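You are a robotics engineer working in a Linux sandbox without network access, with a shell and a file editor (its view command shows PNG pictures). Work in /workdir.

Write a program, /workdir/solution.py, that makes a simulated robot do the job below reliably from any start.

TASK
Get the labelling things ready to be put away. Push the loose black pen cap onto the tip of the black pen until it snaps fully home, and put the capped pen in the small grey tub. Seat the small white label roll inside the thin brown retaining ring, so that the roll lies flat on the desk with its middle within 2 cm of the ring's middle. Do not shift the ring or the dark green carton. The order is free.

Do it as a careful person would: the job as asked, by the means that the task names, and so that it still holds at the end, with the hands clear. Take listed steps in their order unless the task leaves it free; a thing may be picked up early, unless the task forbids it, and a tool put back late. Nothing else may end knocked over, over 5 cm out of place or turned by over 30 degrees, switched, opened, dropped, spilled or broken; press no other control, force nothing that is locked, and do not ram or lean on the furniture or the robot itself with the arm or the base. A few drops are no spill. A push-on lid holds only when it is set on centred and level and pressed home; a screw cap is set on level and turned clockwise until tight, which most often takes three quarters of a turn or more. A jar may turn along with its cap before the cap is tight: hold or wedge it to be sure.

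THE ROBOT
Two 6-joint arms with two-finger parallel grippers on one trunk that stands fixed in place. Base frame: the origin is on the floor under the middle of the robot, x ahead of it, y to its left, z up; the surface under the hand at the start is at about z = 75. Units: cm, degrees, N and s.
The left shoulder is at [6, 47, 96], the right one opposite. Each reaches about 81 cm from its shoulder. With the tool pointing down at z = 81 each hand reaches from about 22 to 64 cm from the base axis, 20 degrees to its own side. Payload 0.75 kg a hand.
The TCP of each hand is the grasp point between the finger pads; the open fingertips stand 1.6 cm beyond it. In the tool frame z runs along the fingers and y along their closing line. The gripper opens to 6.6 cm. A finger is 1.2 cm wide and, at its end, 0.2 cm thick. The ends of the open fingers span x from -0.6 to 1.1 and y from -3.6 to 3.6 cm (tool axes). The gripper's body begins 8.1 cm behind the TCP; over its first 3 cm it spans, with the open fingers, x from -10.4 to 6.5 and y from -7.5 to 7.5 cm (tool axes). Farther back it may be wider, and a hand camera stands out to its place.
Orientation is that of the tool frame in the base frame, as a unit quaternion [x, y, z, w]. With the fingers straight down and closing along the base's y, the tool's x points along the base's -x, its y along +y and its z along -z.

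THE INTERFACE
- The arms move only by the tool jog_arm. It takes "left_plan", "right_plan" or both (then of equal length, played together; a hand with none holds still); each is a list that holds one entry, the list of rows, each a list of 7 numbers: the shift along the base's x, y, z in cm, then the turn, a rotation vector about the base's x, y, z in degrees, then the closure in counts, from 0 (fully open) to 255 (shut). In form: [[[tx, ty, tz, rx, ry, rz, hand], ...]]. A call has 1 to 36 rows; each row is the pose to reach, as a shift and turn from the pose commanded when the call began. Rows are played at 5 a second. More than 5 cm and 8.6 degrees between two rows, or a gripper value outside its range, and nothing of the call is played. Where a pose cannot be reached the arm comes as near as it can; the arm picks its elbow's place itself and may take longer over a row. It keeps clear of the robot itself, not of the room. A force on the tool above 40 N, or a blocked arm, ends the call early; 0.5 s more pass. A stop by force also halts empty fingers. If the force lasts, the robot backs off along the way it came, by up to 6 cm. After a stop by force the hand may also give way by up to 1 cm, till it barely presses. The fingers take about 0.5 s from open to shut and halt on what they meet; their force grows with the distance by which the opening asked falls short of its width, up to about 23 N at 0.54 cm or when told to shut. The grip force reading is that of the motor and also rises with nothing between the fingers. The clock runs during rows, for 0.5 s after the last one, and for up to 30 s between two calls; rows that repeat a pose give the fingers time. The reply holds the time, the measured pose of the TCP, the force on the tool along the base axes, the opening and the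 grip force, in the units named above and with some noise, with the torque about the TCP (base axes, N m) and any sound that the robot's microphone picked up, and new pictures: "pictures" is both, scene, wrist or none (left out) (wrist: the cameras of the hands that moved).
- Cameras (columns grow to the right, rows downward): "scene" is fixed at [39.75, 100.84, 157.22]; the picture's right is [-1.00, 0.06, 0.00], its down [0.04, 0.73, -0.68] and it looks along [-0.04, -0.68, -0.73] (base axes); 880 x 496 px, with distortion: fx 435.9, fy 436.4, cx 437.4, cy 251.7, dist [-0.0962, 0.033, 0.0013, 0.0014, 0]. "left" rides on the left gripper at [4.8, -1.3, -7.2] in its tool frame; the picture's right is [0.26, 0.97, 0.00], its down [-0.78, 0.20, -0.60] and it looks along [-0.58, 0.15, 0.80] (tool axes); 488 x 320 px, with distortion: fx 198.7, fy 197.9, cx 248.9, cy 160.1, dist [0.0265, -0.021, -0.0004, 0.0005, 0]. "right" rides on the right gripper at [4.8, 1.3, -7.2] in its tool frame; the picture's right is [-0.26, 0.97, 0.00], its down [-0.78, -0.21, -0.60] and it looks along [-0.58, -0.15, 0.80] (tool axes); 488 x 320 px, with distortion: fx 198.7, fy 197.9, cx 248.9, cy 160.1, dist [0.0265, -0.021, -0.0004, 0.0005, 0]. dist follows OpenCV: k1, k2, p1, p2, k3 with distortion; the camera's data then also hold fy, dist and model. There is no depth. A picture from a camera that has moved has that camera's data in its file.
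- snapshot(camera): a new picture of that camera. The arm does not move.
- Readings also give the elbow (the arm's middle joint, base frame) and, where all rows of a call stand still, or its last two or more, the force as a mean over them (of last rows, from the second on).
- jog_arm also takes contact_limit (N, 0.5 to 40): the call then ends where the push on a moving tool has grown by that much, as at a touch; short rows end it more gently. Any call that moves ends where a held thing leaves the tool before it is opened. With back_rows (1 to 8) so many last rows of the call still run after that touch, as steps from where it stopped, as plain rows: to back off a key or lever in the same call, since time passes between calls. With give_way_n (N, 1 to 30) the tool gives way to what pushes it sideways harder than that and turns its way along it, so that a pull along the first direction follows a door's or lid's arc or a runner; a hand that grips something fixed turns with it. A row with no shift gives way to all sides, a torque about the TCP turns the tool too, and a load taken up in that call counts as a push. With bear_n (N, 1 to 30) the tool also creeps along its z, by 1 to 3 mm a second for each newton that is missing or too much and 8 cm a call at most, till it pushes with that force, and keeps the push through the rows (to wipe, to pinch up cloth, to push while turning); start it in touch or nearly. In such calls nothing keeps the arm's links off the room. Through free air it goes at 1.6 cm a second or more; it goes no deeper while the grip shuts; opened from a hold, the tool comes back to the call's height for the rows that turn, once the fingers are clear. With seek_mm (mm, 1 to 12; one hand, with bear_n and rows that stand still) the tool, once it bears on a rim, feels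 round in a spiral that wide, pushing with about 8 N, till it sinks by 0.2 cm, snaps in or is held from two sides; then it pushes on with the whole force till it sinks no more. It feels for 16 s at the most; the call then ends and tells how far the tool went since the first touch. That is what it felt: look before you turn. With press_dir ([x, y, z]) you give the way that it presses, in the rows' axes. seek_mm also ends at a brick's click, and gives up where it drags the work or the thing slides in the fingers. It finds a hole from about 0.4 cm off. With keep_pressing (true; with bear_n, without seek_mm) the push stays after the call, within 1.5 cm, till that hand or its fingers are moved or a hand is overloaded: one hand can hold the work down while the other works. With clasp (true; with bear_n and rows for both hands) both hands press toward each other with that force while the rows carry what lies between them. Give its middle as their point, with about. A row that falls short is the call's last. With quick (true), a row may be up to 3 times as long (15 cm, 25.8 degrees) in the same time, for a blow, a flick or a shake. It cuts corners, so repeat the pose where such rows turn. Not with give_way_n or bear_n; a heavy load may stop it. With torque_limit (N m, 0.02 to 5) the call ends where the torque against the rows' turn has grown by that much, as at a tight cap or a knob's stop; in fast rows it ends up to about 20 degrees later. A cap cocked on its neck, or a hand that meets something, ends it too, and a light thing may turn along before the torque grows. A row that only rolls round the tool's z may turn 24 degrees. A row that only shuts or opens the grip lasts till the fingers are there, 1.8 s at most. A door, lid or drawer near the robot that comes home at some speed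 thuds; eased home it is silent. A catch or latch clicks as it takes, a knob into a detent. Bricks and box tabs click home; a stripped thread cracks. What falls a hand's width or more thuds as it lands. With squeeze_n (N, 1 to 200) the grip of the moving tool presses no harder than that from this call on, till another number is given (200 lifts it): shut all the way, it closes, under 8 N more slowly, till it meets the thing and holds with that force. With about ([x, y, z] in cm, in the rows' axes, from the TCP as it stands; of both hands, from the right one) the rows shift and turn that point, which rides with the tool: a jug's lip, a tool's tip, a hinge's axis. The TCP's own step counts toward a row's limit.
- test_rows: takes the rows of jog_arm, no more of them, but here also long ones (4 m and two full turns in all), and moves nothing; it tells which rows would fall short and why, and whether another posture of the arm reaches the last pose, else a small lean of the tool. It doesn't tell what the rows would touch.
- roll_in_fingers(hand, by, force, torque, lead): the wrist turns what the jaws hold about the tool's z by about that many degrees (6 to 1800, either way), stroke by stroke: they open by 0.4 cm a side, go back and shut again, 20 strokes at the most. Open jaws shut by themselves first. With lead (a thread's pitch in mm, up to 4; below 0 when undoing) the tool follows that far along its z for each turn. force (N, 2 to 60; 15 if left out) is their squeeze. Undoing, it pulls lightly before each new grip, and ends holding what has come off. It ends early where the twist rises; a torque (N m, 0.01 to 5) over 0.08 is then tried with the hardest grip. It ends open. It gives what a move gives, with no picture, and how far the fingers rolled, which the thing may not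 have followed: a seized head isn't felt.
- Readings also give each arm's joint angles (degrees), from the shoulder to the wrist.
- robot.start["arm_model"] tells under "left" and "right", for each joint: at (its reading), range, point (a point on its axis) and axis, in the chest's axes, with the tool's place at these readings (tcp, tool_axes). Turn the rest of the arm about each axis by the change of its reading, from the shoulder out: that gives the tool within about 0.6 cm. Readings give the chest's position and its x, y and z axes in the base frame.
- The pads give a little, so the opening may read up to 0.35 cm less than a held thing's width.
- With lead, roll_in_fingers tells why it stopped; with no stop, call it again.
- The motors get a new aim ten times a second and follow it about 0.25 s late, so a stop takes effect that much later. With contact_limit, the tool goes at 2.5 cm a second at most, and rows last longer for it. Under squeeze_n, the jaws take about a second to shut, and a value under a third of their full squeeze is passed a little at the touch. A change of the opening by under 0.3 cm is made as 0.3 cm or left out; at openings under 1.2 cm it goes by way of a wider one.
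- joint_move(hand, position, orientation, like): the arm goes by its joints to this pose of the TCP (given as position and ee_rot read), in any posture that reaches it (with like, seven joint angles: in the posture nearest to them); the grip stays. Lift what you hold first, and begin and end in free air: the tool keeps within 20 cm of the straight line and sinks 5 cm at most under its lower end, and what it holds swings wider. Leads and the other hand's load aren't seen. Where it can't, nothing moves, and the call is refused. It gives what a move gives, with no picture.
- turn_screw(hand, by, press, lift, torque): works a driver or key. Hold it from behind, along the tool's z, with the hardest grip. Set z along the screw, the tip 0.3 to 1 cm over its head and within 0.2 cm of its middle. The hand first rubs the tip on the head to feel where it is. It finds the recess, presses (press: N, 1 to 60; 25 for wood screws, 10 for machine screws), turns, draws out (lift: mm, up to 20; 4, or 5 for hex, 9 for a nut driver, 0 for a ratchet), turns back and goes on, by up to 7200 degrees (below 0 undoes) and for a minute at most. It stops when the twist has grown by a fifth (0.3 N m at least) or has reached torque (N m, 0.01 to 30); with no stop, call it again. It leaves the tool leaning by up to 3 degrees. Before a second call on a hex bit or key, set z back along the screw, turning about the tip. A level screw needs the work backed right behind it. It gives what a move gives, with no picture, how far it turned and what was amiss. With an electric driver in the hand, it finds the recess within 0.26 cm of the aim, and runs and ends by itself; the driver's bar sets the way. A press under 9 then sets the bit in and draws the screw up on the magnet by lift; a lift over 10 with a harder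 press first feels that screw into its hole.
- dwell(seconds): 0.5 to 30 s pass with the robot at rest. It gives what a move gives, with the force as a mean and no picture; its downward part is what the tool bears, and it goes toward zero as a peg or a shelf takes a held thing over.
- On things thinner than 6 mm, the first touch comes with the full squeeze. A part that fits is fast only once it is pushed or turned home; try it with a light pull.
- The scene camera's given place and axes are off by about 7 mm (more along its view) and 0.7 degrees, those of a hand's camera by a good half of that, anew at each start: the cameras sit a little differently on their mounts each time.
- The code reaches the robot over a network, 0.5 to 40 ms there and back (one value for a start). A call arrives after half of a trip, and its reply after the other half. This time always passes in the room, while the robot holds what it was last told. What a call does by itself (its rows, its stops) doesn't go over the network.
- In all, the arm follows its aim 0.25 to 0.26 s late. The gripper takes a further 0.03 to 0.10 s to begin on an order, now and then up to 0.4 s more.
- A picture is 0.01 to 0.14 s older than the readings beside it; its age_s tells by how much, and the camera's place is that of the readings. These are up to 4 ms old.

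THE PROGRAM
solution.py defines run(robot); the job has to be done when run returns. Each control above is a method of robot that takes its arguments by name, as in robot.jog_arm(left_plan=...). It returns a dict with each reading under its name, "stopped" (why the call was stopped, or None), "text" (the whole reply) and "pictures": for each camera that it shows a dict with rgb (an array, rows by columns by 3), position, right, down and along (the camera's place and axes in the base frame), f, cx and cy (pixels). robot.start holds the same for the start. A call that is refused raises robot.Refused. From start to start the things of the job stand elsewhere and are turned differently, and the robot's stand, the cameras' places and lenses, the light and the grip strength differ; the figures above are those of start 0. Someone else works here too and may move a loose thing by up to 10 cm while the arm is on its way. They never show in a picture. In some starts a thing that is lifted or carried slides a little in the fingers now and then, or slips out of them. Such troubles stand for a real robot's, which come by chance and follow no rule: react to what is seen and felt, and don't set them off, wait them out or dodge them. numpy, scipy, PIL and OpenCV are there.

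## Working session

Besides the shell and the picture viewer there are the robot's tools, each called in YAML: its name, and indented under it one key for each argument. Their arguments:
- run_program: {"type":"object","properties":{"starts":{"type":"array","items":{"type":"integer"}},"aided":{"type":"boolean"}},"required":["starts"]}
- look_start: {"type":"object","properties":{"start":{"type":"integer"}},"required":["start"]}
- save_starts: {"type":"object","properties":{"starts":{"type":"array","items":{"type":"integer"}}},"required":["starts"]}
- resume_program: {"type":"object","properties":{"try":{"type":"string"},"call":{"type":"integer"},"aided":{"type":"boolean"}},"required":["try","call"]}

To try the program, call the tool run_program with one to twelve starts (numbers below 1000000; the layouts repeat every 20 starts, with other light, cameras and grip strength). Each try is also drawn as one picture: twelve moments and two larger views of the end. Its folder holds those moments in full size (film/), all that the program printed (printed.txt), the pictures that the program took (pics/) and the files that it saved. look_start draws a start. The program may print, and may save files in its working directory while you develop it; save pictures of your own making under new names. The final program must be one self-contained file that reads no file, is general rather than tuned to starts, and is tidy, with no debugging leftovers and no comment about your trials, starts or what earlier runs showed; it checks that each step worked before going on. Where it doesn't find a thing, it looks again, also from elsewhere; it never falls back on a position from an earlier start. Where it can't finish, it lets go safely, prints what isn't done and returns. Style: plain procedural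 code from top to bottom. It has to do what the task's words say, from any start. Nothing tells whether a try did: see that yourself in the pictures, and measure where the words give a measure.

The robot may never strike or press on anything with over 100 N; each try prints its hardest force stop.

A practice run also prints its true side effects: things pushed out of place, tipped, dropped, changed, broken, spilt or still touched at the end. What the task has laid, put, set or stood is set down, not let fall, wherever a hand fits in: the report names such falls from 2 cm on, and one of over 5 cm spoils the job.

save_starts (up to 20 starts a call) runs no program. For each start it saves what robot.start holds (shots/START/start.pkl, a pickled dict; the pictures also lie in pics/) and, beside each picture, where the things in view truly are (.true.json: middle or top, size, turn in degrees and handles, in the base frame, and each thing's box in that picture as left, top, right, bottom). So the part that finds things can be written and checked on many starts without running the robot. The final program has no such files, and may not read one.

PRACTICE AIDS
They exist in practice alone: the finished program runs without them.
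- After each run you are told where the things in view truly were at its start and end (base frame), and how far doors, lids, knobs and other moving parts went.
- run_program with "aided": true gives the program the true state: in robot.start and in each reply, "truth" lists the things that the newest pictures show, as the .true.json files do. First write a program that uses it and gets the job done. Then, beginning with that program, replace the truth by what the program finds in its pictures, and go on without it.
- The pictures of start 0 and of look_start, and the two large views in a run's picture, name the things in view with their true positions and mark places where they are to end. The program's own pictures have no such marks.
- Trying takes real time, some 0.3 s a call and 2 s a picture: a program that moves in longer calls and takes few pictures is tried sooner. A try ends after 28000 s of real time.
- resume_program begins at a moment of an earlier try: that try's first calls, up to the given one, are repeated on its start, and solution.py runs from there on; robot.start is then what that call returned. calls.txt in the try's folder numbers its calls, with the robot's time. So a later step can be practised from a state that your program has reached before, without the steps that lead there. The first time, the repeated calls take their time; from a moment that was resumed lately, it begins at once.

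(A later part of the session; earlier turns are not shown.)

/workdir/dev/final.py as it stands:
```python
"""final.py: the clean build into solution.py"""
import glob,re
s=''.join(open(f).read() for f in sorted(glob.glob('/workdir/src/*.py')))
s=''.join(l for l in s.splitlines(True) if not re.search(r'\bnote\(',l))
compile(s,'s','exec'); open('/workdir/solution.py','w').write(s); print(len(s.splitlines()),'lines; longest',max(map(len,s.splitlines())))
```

View /workdir/v/a.png

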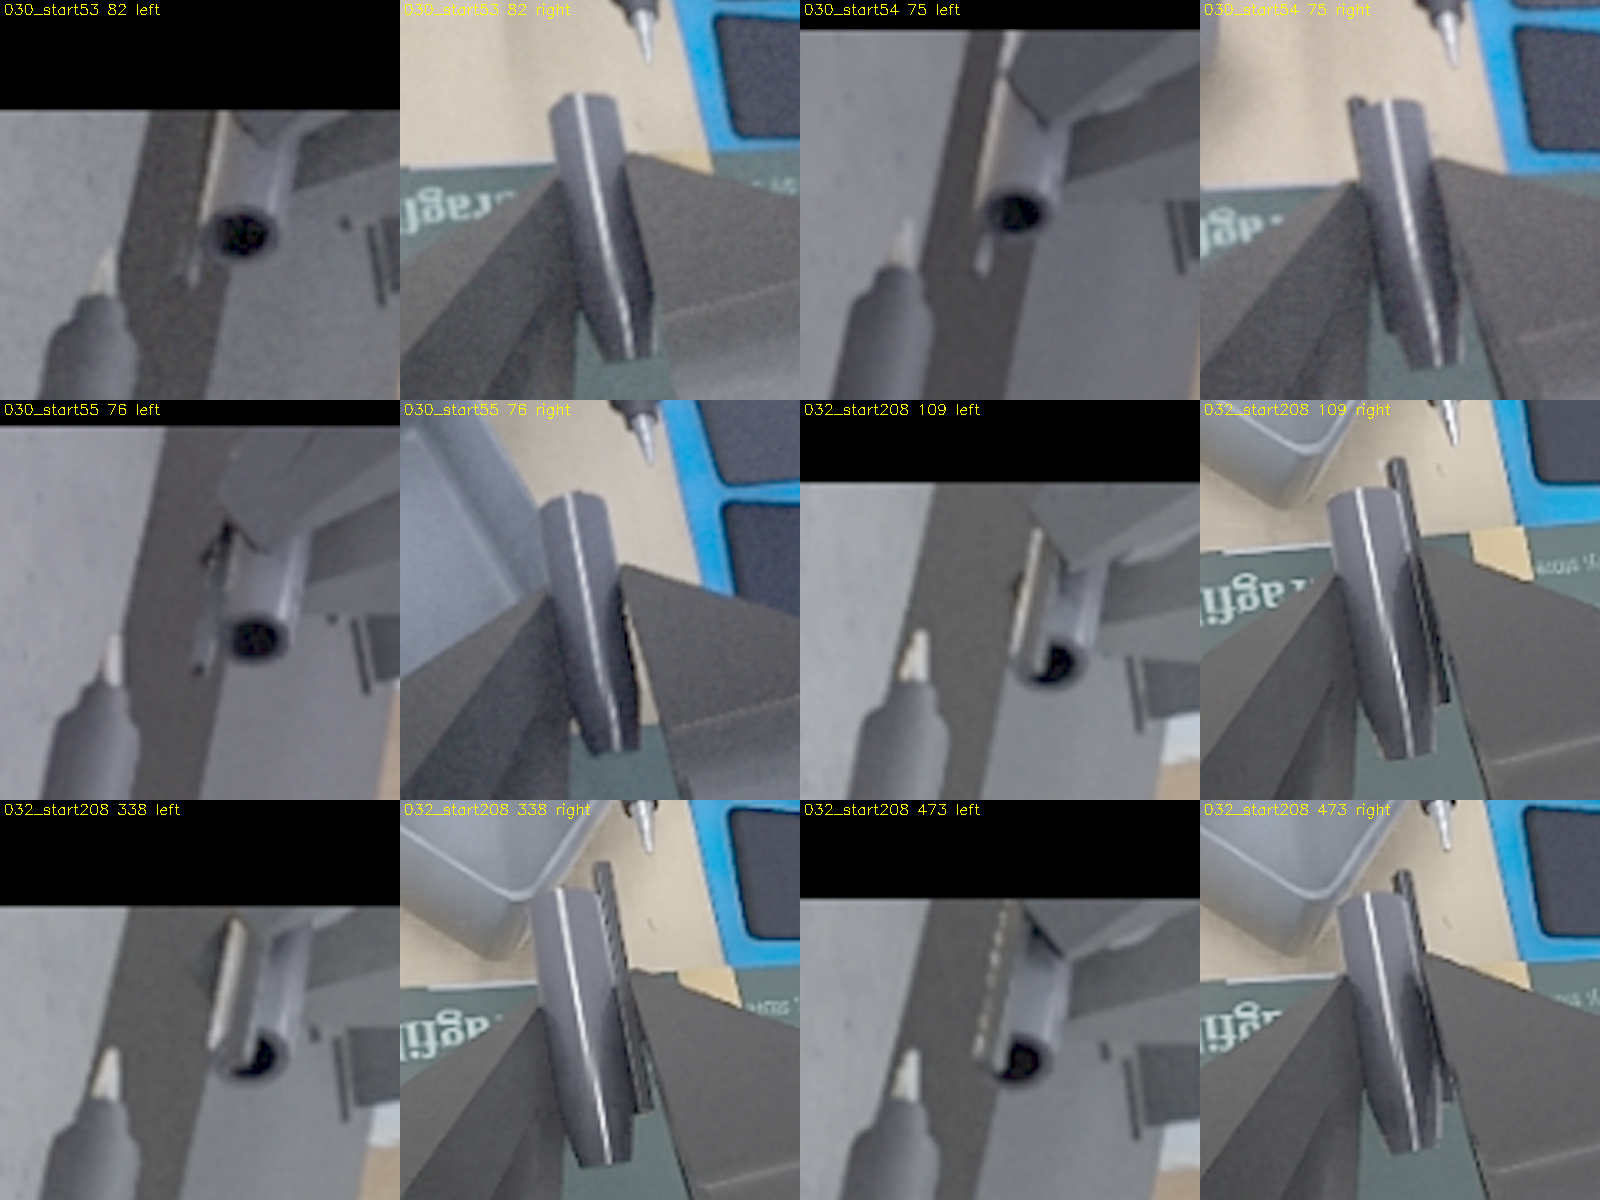

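```bash
cd /workdir/dev && python3 final.py && cmp /workdir/solution.py final_v2.py && echo same_as_v2; wc -l /workdir/src/*.py /workdir/solution.py
```

```text
1693 lines; longest 120
same_as_v2
   303 /workdir/src/a_motion.py
   248 /workdir/src/b_camera.py
   215 /workdir/src/c_shapes.py
   140 /workdir/src/d_find.py
   183 /workdir/src/e_plan.py
   125 /workdir/src/f_look.py
   187 /workdir/src/g_grasp.py
   163 /workdir/src/h_join.py
   148 /workdir/src/i_jobs.py
  1693 /workdir/solution.py
  3405 total
```

```bash
cd /workdir/src && cat h_join.py i_jobs.py
```

```text
# ------------------------------------------------------------------- joining

JOIN_AT = np.array([44.0, 3.0, 94.0])
# The hands roll apart about the rods' line, so that their cameras see it from two sides.
JOIN_ROLLS = {"left": (-52, -44, -36), "right": (-28, -22, -16, -10)}
# For each rod: the edges and the play that the camera of its own hand measures, then those for the other hand.
GAUGES = {"pen": (nose_edges, [0.3, 0.03, 0.02, 0, 0.1, 1.0], front_edges, [0.3, 0.3, 0.3, 0, 2, 2]),
          "cap": (shell_edges, [0.3, 0.08, 0.02, 0, 0.1, 1.0], mouth_edges, [0.3, 0.3, 0.3, 0, 0.1, 0.1])}


def join_pose(hand, gap):
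    """The tool's pose that holds a rod level and points it at the other rod across a gap."""
    name, seat, seat_axes = ARMS[hand]["held"]
    end = seat + seat_axes[:, 0] * (TIP if name == "pen" else MOUTH)
    tilt = np.degrees(np.arctan2(seat_axes[2, 0], seat_axes[0, 0]))
    for roll in JOIN_ROLLS[hand]:
        tool = lean(-90 * SIDE[hand], tilt, roll, True)
        places = [JOIN_AT + [0, SIDE[hand] * apart / 2, 0] - tool @ end for apart in (gap, -2, 10)]
        if all(posture(hand, place, tool) is not None for place in places):
            return places[0], tool
    raise Trouble(f"the {name} cannot be held up for joining")


def gauge(views, hand):
    """Measure a rod in its hand with both cameras. Tells whether both saw it.

    Each view gives a plane that holds the rod's axis, so errors of the cameras' places shift both rods alike.
    """
    name, (place, axes) = ARMS[hand]["held"][0], held_pose(hand)
    own_edges, own_spread, edges, spread = GAUGES[name]
    (tcp, tool), (_, seat, seat_axes) = pose(hand), ARMS[hand]["taken"]
    across = unit(np.cross(axes[:, 0], place - views[other(hand)]["eye"]))
    slid = [(tcp + tool @ (seat + seat_axes[:, 0] * x), tool @ seat_axes) for x in (0, -0.8, 0.8)]
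    shifted = [(place + axes[:, 0] * x + across * y, axes) for x in (0, -0.8, 0.8) for y in (0, -0.5, 0.5, -1, 1)]
    fits = {hand: best_fit(views[hand], own_edges, slid, own_spread),
            other(hand): best_fit(views[other(hand)], edges, shifted, spread)}
    end = SHOULDER if name == "pen" else MOUTH
    sights = {by: fit[0] + end * fit[1][:, 0] - views[by]["eye"] for by, fit in fits.items()}
    normals = {by: unit(np.cross(sights[by], fit[1][:, 0])) for by, fit in fits.items()}
    axis = unit(np.cross(*normals.values()))
    axis *= np.sign(axis @ axes[:, 0])
    reach = (views["left"]["eye"] - views["right"]["eye"]) @ normals["left"] / (sights["right"] @ normals["left"])
    place = views["right"]["eye"] + reach * sights["right"] - end * axis
    note("gauge", name, *[x for fit in fits.values() for x in fit[2:]], "moved", (place - held_pose(hand)[0]) @ axes, np.degrees(axis @ axes)[1:])
    if fits[hand][2] < 0.35 or fits[other(hand)][2] < 0.53:
        return False
    hold(hand, name, place, turn(np.degrees(np.cross(axes[:, 0], axis))) @ axes)
    return True


def gauge_rods(robot, hands):
    views = {hand: look(robot, hand) for hand in HANDS}
    return all([gauge(views, hand) for hand in hands])


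def misfit():
    """How far along the pen the cap's mouth is, and the shift that puts the pen's axis through its middle."""
    (pen, pen_axes), (cap, cap_axes) = held_pose("left"), held_pose("right")
    mouth = cap + MOUTH * cap_axes[:, 0] - pen
    return mouth @ pen_axes[:, 0], mouth - pen_axes[:, 0] * (mouth @ pen_axes[:, 0])


def pen_at(depth):
    """The left tool's pose that has the pen on the cap's axis, with the mouth at a place along the pen."""
    pen_axes, (cap, cap_axes) = held_pose("left")[1], held_pose("right")
    axes = turn(np.degrees(np.cross(pen_axes[:, 0], -cap_axes[:, 0]))) @ pen_axes
    return tool_for("left", cap + (depth + MOUTH) * cap_axes[:, 0], axes)


def line_up(robot):
    """Bring the pen's point close before the middle of the cap's mouth. Tells whether both were seen.

    The first look is from above and beside the cap's axis, where the left camera has the mouth well in its picture.
    """
    relax(robot, "right")
    place, axes = pen_at(TIP + 1.0)
    settle(robot, {"left": (place + held_pose("left")[1][:, 2] - 1.2 * axes[:, 1], axes)}, 0.25, 4)
    if not gauge_rods(robot, HANDS):
        return False
    settle(robot, {"left": pen_at(TIP + 0.6)}, 0.1, 3)
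    gauge_rods(robot, HANDS)
    settle(robot, {"left": pen_at(TIP + 0.4)}, 0.1, 3)
    return True


def thread(robot):
    """Steer the pen's nose into the cap in small steps; where it catches on the rim, feel round for the way.

    Tells whether it went in.
    """
    axes, aimed, stalls = held_pose("left")[1], misfit()[0], 0
    while stalls < 14 and misfit()[0] > SHOULDER + 0.32:
        depth, aside = misfit()
        note("thread", depth, aside, aimed, stalls)
        step = 0.15
        if depth - aimed > 0.42:
            stalls, step = stalls + 1, 0.0
            aside = aside + axes @ turn(AXIS * 60 * stalls) @ UP * min(0.1 * stalls, 0.4)
        nudge(robot, {"left": axes[:, 0] * step + aside * 0.7})
        aimed -= step
    depth, aside = misfit()
    return depth < SHOULDER + 0.8 and np.linalg.norm(aside) < 0.5


def snapped():
    """Whether the cap was heard to snap on, and not to pop off since."""
    sounds = " ".join(HEARD)
    return sounds.rfind("snap") > sounds.rfind("pop")


def press(robot):
    """Push pen and cap together with a growing force till they snap, or slide in the fingers."""
    axis, first = held_pose("left")[1][:, 0], misfit()[0]
    starts = {hand: pose(hand)[0] for hand in HANDS}
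    for force in np.arange(1.5, 12.1, 1.5):
        if snapped() or misfit()[0] < SHOULDER - 0.6:
            break
        ahead = axis * ((first - misfit()[0]) / 2 + 0.08)
        shifts = {hand: 0.6 * (starts[hand] + SIDE[hand] * ahead - pose(hand)[0]) for hand in HANDS}
        nudge(robot, shifts, axis * force)
        note("press", force, *misfit())
    nudge(robot, {hand: np.zeros(3) for hand in HANDS})


def join(robot):
    """Push the cap in the right hand onto the pen in the left. Tells whether it snapped home.

    No camera sees how the cap is pitched between the fingers, so each round takes another guess at that.
    """
    for hand in sorted(HANDS, key=lambda hand: SIDE[hand] * pose(hand)[0][1]):
        travel(robot, hand, *join_pose(hand, 10))
    settle(robot, {hand: join_pose(hand, 3) for hand in HANDS}, 0.25)
    gauge_rods(robot, ["left"])
    settle(robot, {hand: join_pose(hand, 2) for hand in HANDS}, 0.25)
    for change in (1, 4, -8):
        place, axes = held_pose("right")
        hold("right", "cap", place, axes @ turn([0, -change, 0]))
        if line_up(robot) and thread(robot):
            press(robot)
        if snapped():
            return True
        note(look(robot, "right") and "failed round")
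        for hand in HANDS:
            relax(robot, hand)
        glide(robot, {"left": pen_at(TIP + 1.0)}, 2)
        note("back", *misfit())
    for hand in HANDS:
        ARMS[hand]["held"] = ARMS[hand]["taken"]
    glide(robot, {hand: join_pose(hand, 10) for hand in HANDS})
    return False


def leave_cap(robot):
    """Take the right hand off the cap, which the pen now carries."""
    for hand in HANDS:
        relax(robot, hand)
    ARMS["right"]["held"] = None
    set_gap(robot, "right", GRIPS["cap"][0])
    place, axes = pose("right")
    glide(robot, {"right": (place - axes[:, 2] * 3, axes)}, 4)
    glide(robot, {"right": (place - axes[:, 2] * 3 - [0, 6, 0], axes)})


# ---------------------------------------------------------------------- jobs

# The capped pen is longer than the tub's floor, so it leans from corner to corner.
PEN_SLOPE = 24.0
TUB_CORNER = np.array([5.5, 4.05, -5.25])
# How far the roll's middle may be from the ring's before the roll touches the ring.
ROLL_PLAY = 0.55


def cap_pen(robot):
    if snapped():
        return
    for name in ("pen", "cap", "pen"):
        if not holds(OWNER[name], name):
            fetch(robot, name, join_grasp)
    if not (holds("left", "pen") and holds("right", "cap")):
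        raise Trouble("the pen or the cap lies where it cannot be gripped")
    if not join(robot):
        empty_hands(robot)
        raise Trouble("the cap does not snap on")


def pen_in_tub(hand, name):
    """The tool's pose that holds the pen in the tub with its cap in a corner."""
    place, axes = THINGS[name]
    poses = []
    for x, y, roll in itertools.product((-1, 1), (-1, 1), (0, -15, 15, -30, 30)):
        corner = axes @ (TUB_CORNER * [x, y, 1])
        pen_axes = turn(UP * heading_of(corner)) @ turn([0, PEN_SLOPE, 0]) @ turn(AXIS * roll)
        poses.append((*tool_for(hand, place + corner - pen_axes[:, 0] * CAPPED_END, pen_axes), abs(roll) / 15))
    return handiest(hand, poses, GRIPS["pen"][0])


def pen_is_in_tub(views):
    """Whether some views show the pen between two corners of the tub, or flat on its floor."""
    place, axes = THINGS["tub"]
    for x, y in itertools.product((-1, 1), (-1, 1)):
        corner = axes @ (TUB_CORNER * [x, y, 1])
        pen_axes = turn(UP * heading_of(corner)) @ turn([0, PEN_SLOPE - 7, 0])
        pen, pen_axes, support, count = fit_edges(views, capped_edges, place + corner - pen_axes[:, 0] * CAPPED_END,
                                                  pen_axes, [0.4, 0.3, 0.4, 0, 3, 3])
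        note("in tub", pen, support, count)
        if support > 0.5 and count > 80:
            THINGS["pen"] = pen, pen_axes
            LOST.discard("pen")
            return True
    return False


def stow_pen(robot):
    cap_pen(robot)
    if ARMS["right"]["held"]:
        leave_cap(robot)
    park(robot, "right")
    if not ARMS["left"]["held"]:
        set_gap(robot, "left", FULL_GAP)
        if pen_is_in_tub(views_over(robot, "left", THINGS["tub"][0], [(0, -4), (0, 4)])):
            return
        if not fetch(robot, "pen", any_grasp):
            raise Trouble("the pen lies where it cannot be gripped")
    goal = approach(robot, "left", "tub", pen_in_tub)
    if goal is None:
        set_down(robot, "left")
        raise Trouble("the tub cannot be reached with this grip")
    place, axes = goal
    ahead = held_pose("left", place, axes)[1][:, 0]
    short = place - 1.5 * ahead
    glide(robot, {"left": (short + UP * 6, axes)})
    settle(robot, {"left": (short, axes)}, 0.2, 5)
    settle(robot, {"left": (place + 0.5 * ahead * [1, 1, 0], axes)}, 0.15, 2)
    note("tub", pose("left")[0] - place)
    release(robot, "left", 8)
    LOST.add("pen")
    if not pen_is_in_tub([look(robot, "left")]):
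        raise Trouble("the pen is not seen in the tub")


def roll_in_ring(hand, name):
    """The tool's pose that has the roll flat on the desk in the ring's middle."""
    place = np.r_[THINGS[name][0][:2], desk_level() + ROLL_HEIGHT]
    heading = heading_of(held_pose(hand)[1][:, 0])
    poses = [(*tool_for(hand, place, turn(UP * (heading + about))), abs(about) / 90) for about in range(-180, 180, 15)]
    return handiest(hand, poses, GRIPS["roll"][0])


def roll_is_in_ring(views):
    """Whether some views show the roll flat, and clear of the ring all round."""
    roll, axes, support, _ = fit_edges(views, roll_edges, *THINGS["roll"], [0.4, 0.4, 0.2, 2, 2, 0])
    for view in views:
        hide_roll(view, roll, axes)
    ring, _, ring_support, _ = fit_edges(views, ring_edges, *THINGS["ring"], [0.3, 0.3, 0.1, 0, 0, 0])
    note("seated", roll, axes[2, :2], support, ring, ring_support)
    THINGS["roll"] = roll, np.eye(3)
    return (support > 0.5 and ring_support > 0.3 and axes[2, 2] > np.cos(np.radians(4))
            and np.linalg.norm((roll - ring)[:2]) < ROLL_PLAY)


def seat_roll(robot):
    hand = next((hand for hand in HANDS if ARMS[hand]["held"]), None)
    hand = hand or next((hand for hand in reversed(HANDS) if take(robot, hand, "roll", roll_grasp)), None)
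    if hand is None:
        raise Trouble("the roll is out of reach")
    goal = approach(robot, hand, "ring", roll_in_ring)
    if goal is None:
        set_down(robot, hand)
        raise Trouble("the ring is out of reach")
    lower(robot, hand, *goal, 0.7)
    release(robot, hand)
    if not roll_is_in_ring(views_over(robot, hand, THINGS["ring"][0], [(0, -6), (0, 6)])):
        raise Trouble("the roll is not flat inside the ring")


def empty_hands(robot):
    for hand in HANDS:
        if ARMS[hand]["held"]:
            set_down(robot, hand)


def clear_hands(robot):
    for hand in HANDS:
        park(robot, hand)


def attempt(robot, step):
    """Try a step, and again from wherever a trouble has left things. Tells whether it was done."""
    for _ in range(5):
        try:
            step(robot)
            return True
        except (Trouble, robot.Refused) as trouble:
            note("TROUBLE", step.__name__, trouble)
            print(f"{step.__name__}: {trouble}")
    return False


def run(robot):
    set_up(robot)
    capped = stowed = seated = False
    if attempt(robot, survey):
        capped = attempt(robot, cap_pen)
        stowed = capped and attempt(robot, stow_pen)
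        seated = attempt(robot, empty_hands) and attempt(robot, seat_roll)
        attempt(robot, empty_hands)
        attempt(robot, clear_hands)
    for done, job in (capped, "cap the pen"), (stowed, "put the pen in the tub"), (seated, "seat the roll in the ring"):
        print(("done: " if done else "NOT DONE: ") + job)
```

```bash
cd /workdir/src && cat a_motion.py c_shapes.py
```

```text
"""Cap the pen, lay it in the tub, and seat the label roll in its ring.

Units are cm and degrees. Poses are true poses in the base frame: the joint
offsets and the hand cameras' mounts are calibrated from pictures first.
"""
import itertools

import cv2
import numpy as np
from scipy.ndimage import map_coordinates
from scipy.optimize import least_squares
from scipy.spatial.transform import Rotation

HANDS = ("left", "right")
SIDE = {"left": 1, "right": -1}
UP = np.array([0.0, 0.0, 1.0])
JOINTS = [0, 1, 3, 4, 5, 6]
FULL_GAP = 6.6
WRIST_LENGTH = 20.0
# From shoulder to wrist: the most, and what an arm does with ease.
REACH, EASY_REACH = 59.5, 57.3

# A joint rests SAG * load from its aim, give or take its friction band.
SAG = np.array([0.0, 1.5, 0.95, 4.6, 2.0, 0.0])
BAND = np.array([0.13, 0.5, 0.36, 0.15, 0.22, 0.15])
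BAND_BY_LOAD = np.array([0.0, 0.68, 0.0, 0.0, 0.0, 0.0])
# N cm of torque for each degree that a joint is held from its aim.
STIFFNESS = np.array([280.0, 280.0, 280.0, 120.0, 150.0, 150.0])

ARMS = {}
HEARD = []


class Trouble(Exception):
    """A step that could not be done."""


# ---------------------------------------------------------------- kinematics

def turn(vector):
    return cv2.Rodrigues(np.radians(np.asarray(vector, float)))[0]


def turn_of(matrix):
    return Rotation.from_matrix(matrix).as_rotvec(degrees=True)


def unit(vector):
    vector = np.asarray(vector, float)
    return vector / np.maximum(np.linalg.norm(vector, axis=-1, keepdims=True), 1e-12)


def flat(heading):
    return np.array([np.cos(np.radians(heading)), np.sin(np.radians(heading)), 0.0])


def heading_of(vector):
    return np.degrees(np.arctan2(vector[1], vector[0]))


def lean(heading, tilt=0.0, roll=0.0, over=False):
    """Tool axes: the fingers lean by tilt towards the heading and roll about it.

    The hand camera rides under the fingers, or above them with over.
    """
    down = np.diag([1.0, -1.0, -1.0] if over else [-1.0, 1.0, -1.0])
    return turn([0, 0, heading]) @ turn([roll, 0, 0]) @ turn([0, -tilt, 0]) @ down


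def chain(hand, joints):
    """The tool's place and axes, and each joint's axis and a point on it."""
    arm = ARMS[hand]
    rot, shift, axes, points = np.eye(3), np.zeros(3), [], []
    for axis, point, angle in zip(arm["axes"], arm["points"], joints - arm["at"]):
        axes.append(rot @ axis)
        points.append(rot @ point + shift)
        step = turn(axis * angle)
        shift = shift + rot @ (point - step @ point)
        rot = rot @ step
    return rot @ arm["tcp"] + shift, rot @ arm["tool"], np.array(axes), np.array(points)


def solve(hand, place, axes, joints):
    """The joint angles for a pose, found from a guess nearby."""
    joints = np.array(joints, float)
    for _ in range(60):
        now, now_axes, hinges, points = chain(hand, joints)
        error = np.r_[place - now, np.radians(turn_of(axes @ now_axes.T)) * WRIST_LENGTH]
        if np.abs(error).max() < 1e-3:
            break
        jac = np.c_[np.cross(hinges, now - points), hinges * WRIST_LENGTH].T
        step = np.degrees(np.linalg.solve(jac.T @ jac + 0.05 * np.eye(6), jac.T @ error))
        joints += step * min(1.0, 10.0 / max(np.abs(step).max(), 1e-9))
    return joints


def stretch(hand, place, axes):
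    """The distance from shoulder to wrist at a pose."""
    return np.linalg.norm(place - WRIST_LENGTH * axes[:, 2] - ARMS[hand]["points"][1])


def posture(hand, place, axes, margin=10.0):
    """Joint angles for a pose, with elbow and wrist bent their usual way and some play left, or None."""
    if stretch(hand, place, axes) > REACH:
        return None
    arm = ARMS[hand]
    joints = np.array([0.0, 25.0, 75.0, 0.0, 0.0, 0.0])
    wrist = place - WRIST_LENGTH * axes[:, 2]
    joints[0] = -SIDE[hand] * heading_of(wrist - arm["points"][1])
    straight = chain(hand, joints)
    for _ in range(8):
        _, _, hinges, points = straight
        jac = np.cross(hinges[:3], points[4] - points[:3]).T
        joints[:3] += np.clip(np.degrees(np.linalg.lstsq(jac, wrist - points[4], rcond=None)[0]), -20, 20)
        straight = chain(hand, joints)
    _, tool, hinges, _ = straight
    bend = np.cross(tool[:, 2], axes[:, 2])
    joints[3] = np.degrees(np.arctan2(np.cross(hinges[4], bend) @ hinges[3], hinges[4] @ bend))
    joints[4] = np.degrees(np.arccos(np.clip(tool[:, 2] @ axes[:, 2], -1, 1)))
    _, tool, hinges, _ = chain(hand, joints)
    joints[5] = turn_of(axes @ tool.T) @ hinges[5]
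    joints = solve(hand, place, axes, joints)
    low, high = arm["range"].T
    read = joints - arm["offset"]
    if np.any(read < low + margin) or np.any(read > high - margin) or read[4] < 5 + margin:
        return None
    return joints


def pose(hand):
    """Where the tool truly is."""
    return chain(hand, ARMS[hand]["read"] + ARMS[hand]["offset"])[:2]


def load(hand, joints):
    """The weight that each joint bears, in a measure of its own."""
    tcp, _, axes, points = chain(hand, joints)
    masses = (points[[1, 2, 4]] + [points[2], points[4], tcp]) / 2
    return np.array([np.cross(masses[first:] - point, -UP).sum(0) @ axis
                     for first, axis, point in zip([0, 0, 1, 2, 2, 2], axes, points)]) / 100


# -------------------------------------------------------------------- motion

def set_up(robot):
    chest = np.array(robot.start["chest position"], float)
    for hand in HANDS:
        model = robot.start["arm_model"][hand]
        left, _, right = np.linalg.svd(np.array(model["tool_axes"]).T)
        ARMS[hand] = dict(
            at=np.array(model["at"])[JOINTS], range=np.array(model["range"])[JOINTS],
            axes=unit(np.array(model["axis"])[JOINTS]), points=np.array(model["point"])[JOINTS] + chest,
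            tcp=model["tcp"] + chest, tool=left @ right, offset=np.zeros(6), mount=np.zeros(6),
            grip=0, held=None)
    take_readings(robot.start)
    for hand in HANDS:
        forget_aim(hand)


def take_readings(reply):
    for hand in HANDS:
        axes = Rotation.from_quat(reply[hand + "_ee_rot"]).as_matrix()
        guess = np.array(reply[hand + "_joint angles"])[JOINTS]
        ARMS[hand]["read"] = solve(hand, np.array(reply[hand + "_position"]), axes, guess)
        ARMS[hand]["gap"] = reply[hand + "_finger_gap"]
    return reply


def forget_aim(hand):
    """Guess the commanded pose anew, as after a call that was cut short."""
    arm = ARMS[hand]
    arm["aim"] = arm["read"] - SAG * load(hand, arm["read"])
    arm["way"], arm["bias"], arm["push"] = np.zeros(6), np.zeros(6), np.zeros(3)


def lag(hand, joints):
    """How far the joints will rest from their aims, given the way they come and the hand's push."""
    arm, weight = ARMS[hand], load(hand, joints)
    tcp, _, axes, points = chain(hand, joints)
    give = np.cross(axes, tcp - points) @ arm["push"] / STIFFNESS
    return arm["bias"] + SAG * weight - give - arm["way"] * (BAND + BAND_BY_LOAD * np.abs(weight))


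def play(robot, aims):
    """Lead hands through lists of joint aims. A stop, or a thing that slips out, raises Trouble."""
    plans = {}
    for hand, rows in aims.items():
        place, axes = chain(hand, ARMS[hand]["aim"])[:2]
        plans[hand + "_plan"] = [[[*map(float, p - place), *map(float, turn_of(a @ axes.T)), ARMS[hand]["grip"]]
                                  for p, a in (chain(hand, aim)[:2] for aim in rows)]]
    reply = take_readings(robot.jog_arm(**plans))
    HEARD.extend(line for line in reply["text"].splitlines() if line.startswith("heard"))
    for hand, rows in aims.items():
        ARMS[hand]["aim"] = rows[-1]
        if reply["stopped"]:
            forget_aim(hand)
    for hand in HANDS:
        if ARMS[hand]["held"] and ARMS[hand]["gap"] < 0.4:
            raise Trouble(f"the {lose(hand)} slipped out of the fingers")
    if reply["stopped"]:
        raise Trouble(reply["stopped"])


def row_size(hand, first, second):
    """A step between two aims, as a share of the largest that a row may make."""
    (p, a), (q, b) = chain(hand, first)[:2], chain(hand, second)[:2]
    return max(np.linalg.norm(q - p) / 4.8, np.linalg.norm(turn_of(b @ a.T)) / 8.2)


def follow(robot, paths):
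    """Lead the joints along paths of readings, with aims that make up for friction."""
    aims = {hand: [ARMS[hand]["aim"]] for hand in paths}
    last = {hand: ARMS[hand]["read"] for hand in paths}
    for step in zip(*paths.values()):
        wanted = {}
        for hand, joints in zip(paths, step):
            moves = np.abs(joints - last[hand]) > 0.06
            ARMS[hand]["way"] = np.where(moves, np.sign(joints - last[hand]), ARMS[hand]["way"])
            last[hand] = np.where(moves, joints, last[hand])
            wanted[hand] = joints - lag(hand, joints)
        parts = int(np.ceil(max(row_size(hand, aims[hand][-1], wanted[hand]) for hand in paths) + 1e-6))
        for hand in paths:
            aims[hand] += list(np.linspace(aims[hand][-1], wanted[hand], parts + 1)[1:])
    for first in range(1, len(next(iter(aims.values()))), 36):
        play(robot, {hand: rows[first:first + 36] for hand, rows in aims.items()})
    for hand, path in paths.items():
        ARMS[hand]["bias"] += np.clip(ARMS[hand]["read"] - path[-1], -0.6, 0.6) * 0.7


def eased(count):
    share = np.arange(1, count + 1) / count
    return 0.25 * share + 0.75 * (1 - np.cos(np.pi * share)) / 2


def swing(robot, goals):
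    """Go through free air by the joints to poses, given by hand."""
    ends = {}
    for hand, (place, axes) in goals.items():
        joints = posture(hand, place, axes, 2)
        if joints is None:
            raise Trouble(f"the {hand} hand cannot reach {np.round(place)}")
        ends[hand] = joints - ARMS[hand]["offset"]
    count = 2 + int(max(np.abs((ends[h] - ARMS[h]["read"]) / [2.5, 2.5, 4, 6, 5, 6]).max() for h in ends))
    follow(robot, {hand: [ARMS[hand]["read"] + (end - ARMS[hand]["read"]) * share for share in eased(count)]
                   for hand, end in ends.items()})


def glide(robot, goals, speed=8.0):
    """Go in straight lines to poses, given by hand."""
    moves = {}
    for hand, (place, axes) in goals.items():
        start, start_axes = pose(hand)
        moves[hand] = start, start_axes, place - start, turn_of(axes @ start_axes.T)
    count = 1 + int(max(max(np.linalg.norm(shift) * 5 / speed, np.linalg.norm(twist) * 1.8 / speed)
                        for _, _, shift, twist in moves.values()))
    paths = {}
    for hand, (start, start_axes, shift, twist) in moves.items():
        joints, paths[hand] = ARMS[hand]["read"] + ARMS[hand]["offset"], []
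        for share in eased(count):
            joints = solve(hand, start + shift * share, turn(twist * share) @ start_axes, joints)
            paths[hand].append(joints - ARMS[hand]["offset"])
    follow(robot, paths)


def nudge(robot, shifts, push=np.zeros(3)):
    """Shift tools a little by their first three joints; the hands may push against each other."""
    aims = {}
    for hand, shift in shifts.items():
        arm = ARMS[hand]
        tcp, _, axes, points = chain(hand, arm["read"] + arm["offset"])
        levers = np.radians(np.cross(axes, tcp - points))[:3]
        steps = np.linalg.solve(levers.T, shift)
        steps = np.r_[steps * (np.abs(steps) * np.linalg.norm(levers, axis=1) > 0.025), 0, 0, 0]
        before = lag(hand, arm["read"])
        arm["way"], arm["push"] = np.where(steps == 0, arm["way"], np.sign(steps)), SIDE[hand] * push
        aims[hand] = [arm["aim"] + steps + before - lag(hand, arm["read"])]
    play(robot, aims)


def settle(robot, goals, within=0.12, speed=8.0):
    """Glide to poses and correct till the tools are there."""
    for _ in range(3):
        glide(robot, goals, speed)
        if all(np.linalg.norm(turn_of(pose(hand)[1] @ axes.T)) < 1 for hand, (_, axes) in goals.items()):
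            break
    for _ in range(6):
        errors = {hand: place - pose(hand)[0] for hand, (place, _) in goals.items()}
        shifts = {hand: 0.8 * error / max(1, np.linalg.norm(error)) for hand, error in errors.items()
                  if np.linalg.norm(error) > within}
        if not shifts:
            break
        nudge(robot, shifts)


def relax(robot, hand):
    """Put a hand's aims in the middle of the joints' friction, where it does not creep."""
    ARMS[hand]["way"], ARMS[hand]["push"] = np.zeros(6), np.zeros(3)
    follow(robot, {hand: [ARMS[hand]["read"]]})


def set_gap(robot, hand, gap):
    ARMS[hand]["grip"] = int(round(255 * (1 - gap / FULL_GAP)))
    play(robot, {hand: [ARMS[hand]["aim"]] * 3})

# -------------------------------------------------------------------- shapes
# Each gives the edges that an eye sees, as points and tangents in the thing's own frame.

# Radius along x, which points to the pen's tip and to the cap's mouth.
PEN_PROFILE = np.array([[-6.4, 0.48], [1.6, 0.48], [5.05, 0.46], [5.25, 0.3], [5.7, 0.19]])
PEN_RINGS = [(-6.4, 0.48, -1), (-5.4, 0.48, 0), (1.6, 0.48, 0), (5.7, 0.19, 0)]
NOSE_PROFILE = np.array([[1.0, 0.46], [5.1, 0.45], [5.15, 0.33], [5.65, 0.22], [5.7, 0.17], [6.4, 0.04]])
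NOSE_RINGS = [(5.1, 0.45, 0), (5.65, 0.22, 0), (1.6, 0.47, 0)]
TIP, SHOULDER, MOUTH, BORE = 6.4, 5.1, 1.8, 0.35
CAP_PROFILE = np.array([[-1.8, 0.33], [-1.0, 0.49], [1.8, 0.5]])
CAPPED_END = SHOULDER + 2 * MOUTH
CAPPED_PROFILE = np.array([[-6.4, 0.48], [7.9, 0.48], [CAPPED_END, 0.33]])
CAP_RINGS = [(-1.8, 0.33, -1), (1.8, 0.5, 1)]
CLIP_PROFILE = np.array([[-1.15, 0.11], [2.35, 0.11]])
CLIP_AT = np.array([0.0, 0.68, 0.0])
CARTON = np.array([16.5, 10.0, 10.3])
TUB = np.array([12.8, 9.8, 6.0])
ROLL_RADIUS, CORE_RADIUS, ROLL_HEIGHT = 4.0, 1.25, 3.6
RING_RADIUS = 4.75
AXIS = np.array([1.0, 0.0, 0.0])


def joined(parts):
    return tuple(np.vstack(column) for column in zip(*parts))


def circle(radius, count):
    angles = np.linspace(0, 2 * np.pi, count, endpoint=False)
    outward = np.c_[np.cos(angles), np.sin(angles), np.zeros(count)]
    return outward * radius, np.cross(UP, outward)


def lathe_edges(profile, rings, eye):
    """The outline of a turned part; its tangents run the same way round it."""
    along = np.arange(profile[0, 0] + 0.1, profile[-1, 0], 0.2)
    radius = np.interp(along, *profile.T)
    slope = np.gradient(radius, along)[:, None]
    across = unit(np.cross(AXIS, eye))
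    parts = [(np.outer(along, AXIS) + side * np.outer(radius, across), -side * AXIS - slope * across)
             for side in (-1, 1)]
    for at, radius, end in rings:
        points, tangents = (np.roll(part, 1, axis=1) for part in circle(radius, int(72 * radius)))
        half = -1 if end * (eye[0] - at) > 0 else 1
        shown = half * points @ unit(eye * [0, 1, 1]) > 0.3 * radius
        parts.append((points[shown] + at * AXIS, tangents[shown] * half * (end or 1)))
    return joined(parts)


def pen_edges(eye):
    return lathe_edges(PEN_PROFILE, PEN_RINGS, eye)


def capped_edges(eye):
    return lathe_edges(CAPPED_PROFILE, PEN_RINGS[:3], eye)


def front_edges(eye):
    """The front half of the pen from close by."""
    return lathe_edges(NOSE_PROFILE, NOSE_RINGS, eye)


def nose_edges(eye):
    """The pen's nose alone; its metal point counts twice."""
    points, tangents = front_edges(eye)
    return joined([(points[points[:, 0] > least], tangents[points[:, 0] > least]) for least in (4.6, 5.6)])


def shell_edges(eye):
    """The cap without its clip."""
    return lathe_edges(CAP_PROFILE, CAP_RINGS, eye)


def mouth_edges(eye):
    points, tangents = (np.roll(part, 1, axis=1) for part in circle(BORE, 24))
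    return points + MOUTH * AXIS, tangents


def cap_edges(eye):
    """The common outline of the cap's body and its clip."""
    body, body_tangents = shell_edges(eye)
    clip, clip_tangents = lathe_edges(CLIP_PROFILE, [], eye - CLIP_AT)
    clip += CLIP_AT

    def outside(points, tangents, profile):
        sight = unit(eye - points)
        points = points + 0.15 * np.cross(sight, tangents)
        nearest = points - sight * ((points * sight)[:, 1:].sum(1) / (sight[:, 1:] ** 2).sum(1))[:, None]
        return np.linalg.norm(nearest[:, 1:], axis=1) > np.interp(nearest[:, 0], *profile.T, -1, -1) + 0.02

    of_body = outside(body - CLIP_AT, body_tangents, CLIP_PROFILE)
    of_clip = outside(clip, clip_tangents, CAP_PROFILE)
    return joined([(body[of_body], body_tangents[of_body]), (clip[of_clip], clip_tangents[of_clip])])


def carton_edges(eye):
    """The outline of the box, and the edges of its top; the origin is the top's middle."""
    parts, middle = [], -UP * CARTON / 2
    for length, first, second in ((0, 1, 2), (1, 0, 2), (2, 0, 1)):
        for signs in itertools.product((-1, 1), repeat=2):
            corner = np.zeros(3)
            corner[[first, second]] = signs * CARTON[[first, second]] / 2
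            facing = (eye - middle - corner)[[first, second]] * signs > 0
            if facing.sum() == 1:
                steps = np.arange(0.6, CARTON[length] - 0.4, 0.6) - CARTON[length] / 2
                tangents = np.tile(np.eye(3)[length], (len(steps), 1))
                parts.append((middle + corner + tangents * steps[:, None], tangents))
    return joined(parts)


def tub_edges(eye):
    """The rim, with its rounded corners; the origin is the rim's middle."""
    corners, tangents = circle(1.3, 16)
    half = TUB[:2] / 2 - 1.3
    corners[:, :2] += np.sign(np.round(corners[:, :2], 6)) * half
    parts = [(corners, tangents)]
    for length, side in itertools.product((0, 1), (-1, 1)):
        steps = np.linspace(-half[length], half[length], int(4 * half[length]))
        tangents = np.tile(np.eye(3)[length], (len(steps), 1))
        parts.append((tangents * steps[:, None] + np.eye(3)[1 - length] * side * TUB / 2, tangents))
    return joined(parts)


def roll_edges(eye):
    """The top's outer and inner edge, and the near side of the foot; the origin is the top's middle."""
    rim, tangents = circle(ROLL_RADIUS, 48)
    near = (rim * (eye - rim)).sum(1) > ROLL_RADIUS * 2
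    return joined([(rim, tangents), circle(CORE_RADIUS, 20), (rim[near] - UP * ROLL_HEIGHT, tangents[near])])


def ring_edges(eye):
    return circle(RING_RADIUS, 72)


# ------------------------------------------------------------------- fitting

def edge_scores(view, pixels, normals, offsets, edges):
    """How much of an edge lies at each offset across a contour.

    The ring is a thin dark line, and the cap is told from what is round it by its blackness.
    """
    wide = np.r_[offsets[0] - [2.0, 1.5, 1.0, 0.5], offsets, offsets[-1] + [0.5, 1.0, 1.5, 2.0]]
    across = pixels[:, None] + normals[:, None] * wide[:, None]
    along = (normals[:, ::-1] * [1, -1])[:, None]
    image = view["black" if edges is cap_edges else "soft"]
    profile = np.mean([sample(image, across + step * along) for step in (-1.5, 0, 1.5)], axis=0)
    free = sample(view["free"], across[:, 4:-4]) > 0
    if edges is cap_edges:
        return np.maximum(profile[:, 1:-7] - profile[:, 7:-1], 0) * free * 1.4
    if edges is mouth_edges:
        light = np.log(profile.mean(2) + 4)
        return np.clip(light[:, 1:-7] - light[:, 7:-1], 0, 1.2) * free * 0.8
    if edges is ring_edges:
        change = np.maximum((np.minimum(profile[:, 8:], profile[:, :-8]) - profile[:, 4:-4]).mean(2), 0) * 3
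    else:
        change = np.linalg.norm(profile[:, 5:-3] - profile[:, 3:-5], axis=2)
    change /= np.sqrt(profile.mean((1, 2)) + 30)[:, None]
    return change / (change + 0.8) * free


def contour(view, edges, place, axes):
    """A thing's edges in a view: pixels, normals, and how each moves along its normal with the pose."""
    points, tangents = edges((view["eye"] - place) @ axes)
    points, tangents = points @ axes.T, tangents @ axes.T
    pixels = project(view, place + points)
    shown = sample(view["free"], pixels) > 0
    points, tangents, pixels = points[shown], tangents[shown], pixels[shown]
    normals = unit(project(view, place + points + 0.01 * tangents) - pixels)[:, ::-1] * [1, -1]
    slopes = np.stack([((project(view, place + points + 0.01 * axis) - pixels) * normals).sum(1) * 100
                       for axis in np.eye(3)], 1)
    return pixels, normals, np.c_[slopes @ axes, np.radians(np.cross(points, slopes)) @ axes]


def fit_edges(views, edges, place, axes, spread, wide=True):
    """Fit a shape to the edges in some views, from a pose that is known to within spread.

    The spread is three shifts and three turns in the thing's own axes. Gives the pose, the
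    mean strength of the edges found, and how many points of them the views show.
    """
    if not views:
        return place, axes, 0.0, 0
    spread = np.array(spread, float) + 1e-4
    state, chance = np.zeros(6 + 2 * len(views)), np.random.default_rng(0)
    prior = np.diag(np.r_[spread, np.full(2 * len(views), 0.7 if len(views) > 1 else 0.01)] ** -2)
    for span in ([16] if wide else []) + [3, 2, 1.5, 1.5, 1.5]:
        offsets, rows, scores = np.arange(-span - 0.5, span + 0.6, 0.5), [], []
        for k, view in enumerate(views):
            pixels, normals, slopes = contour(view, edges, place + axes @ state[:3], axes @ turn(state[3:6]))
            scores.append(edge_scores(view, pixels + state[6 + 2 * k:8 + 2 * k], normals, offsets, edges))
            rows.append(np.c_[slopes, np.kron(np.eye(len(views))[k], normals)])
        rows, scores = np.vstack(rows), np.vstack(scores)
        if len(rows) < 12:
            return place, axes, 0.0, 0
        if span > 3:
            scores = cv2.GaussianBlur(scores, (7, 1), 1.5)
            for scale in (1.0, 0.5, 0.25):
                tries = state[:6] + chance.normal(size=(1500, 6)) * spread * scale
                tries[0] = state[:6]
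                at = np.clip(np.round((tries @ rows[:, :6].T - offsets[0]) * 2), 0, len(offsets) - 1).astype(int)
                worth = scores[np.arange(len(scores)), at].mean(1) - 0.004 * ((tries / spread) ** 2).sum(1)
                state[:6] = tries[worth.argmax()]
            continue
        found, strength = peak(scores * np.exp(-0.15 * (offsets / span) ** 2), offsets)
        change = np.zeros(len(state))
        for _ in range(4):
            weights = 2 * strength ** 2 / (1 + ((found - rows @ change) / (0.3 * span)) ** 2)
            change = np.linalg.solve((rows.T * weights) @ rows + prior, (rows.T * weights) @ found - prior @ state)
        state += change
    support = np.mean(strength * (np.abs(found - rows @ change) < 0.9))
    return place + axes @ state[:3], axes @ turn(state[3:6]), support, len(rows)


def best_fit(view, edges, starts, spread):
    """The strongest of the fits that begin at some poses."""
    return max((fit_edges([view], edges, *start, spread) for start in starts), key=lambda fit: fit[2] * min(fit[3], 24))
```

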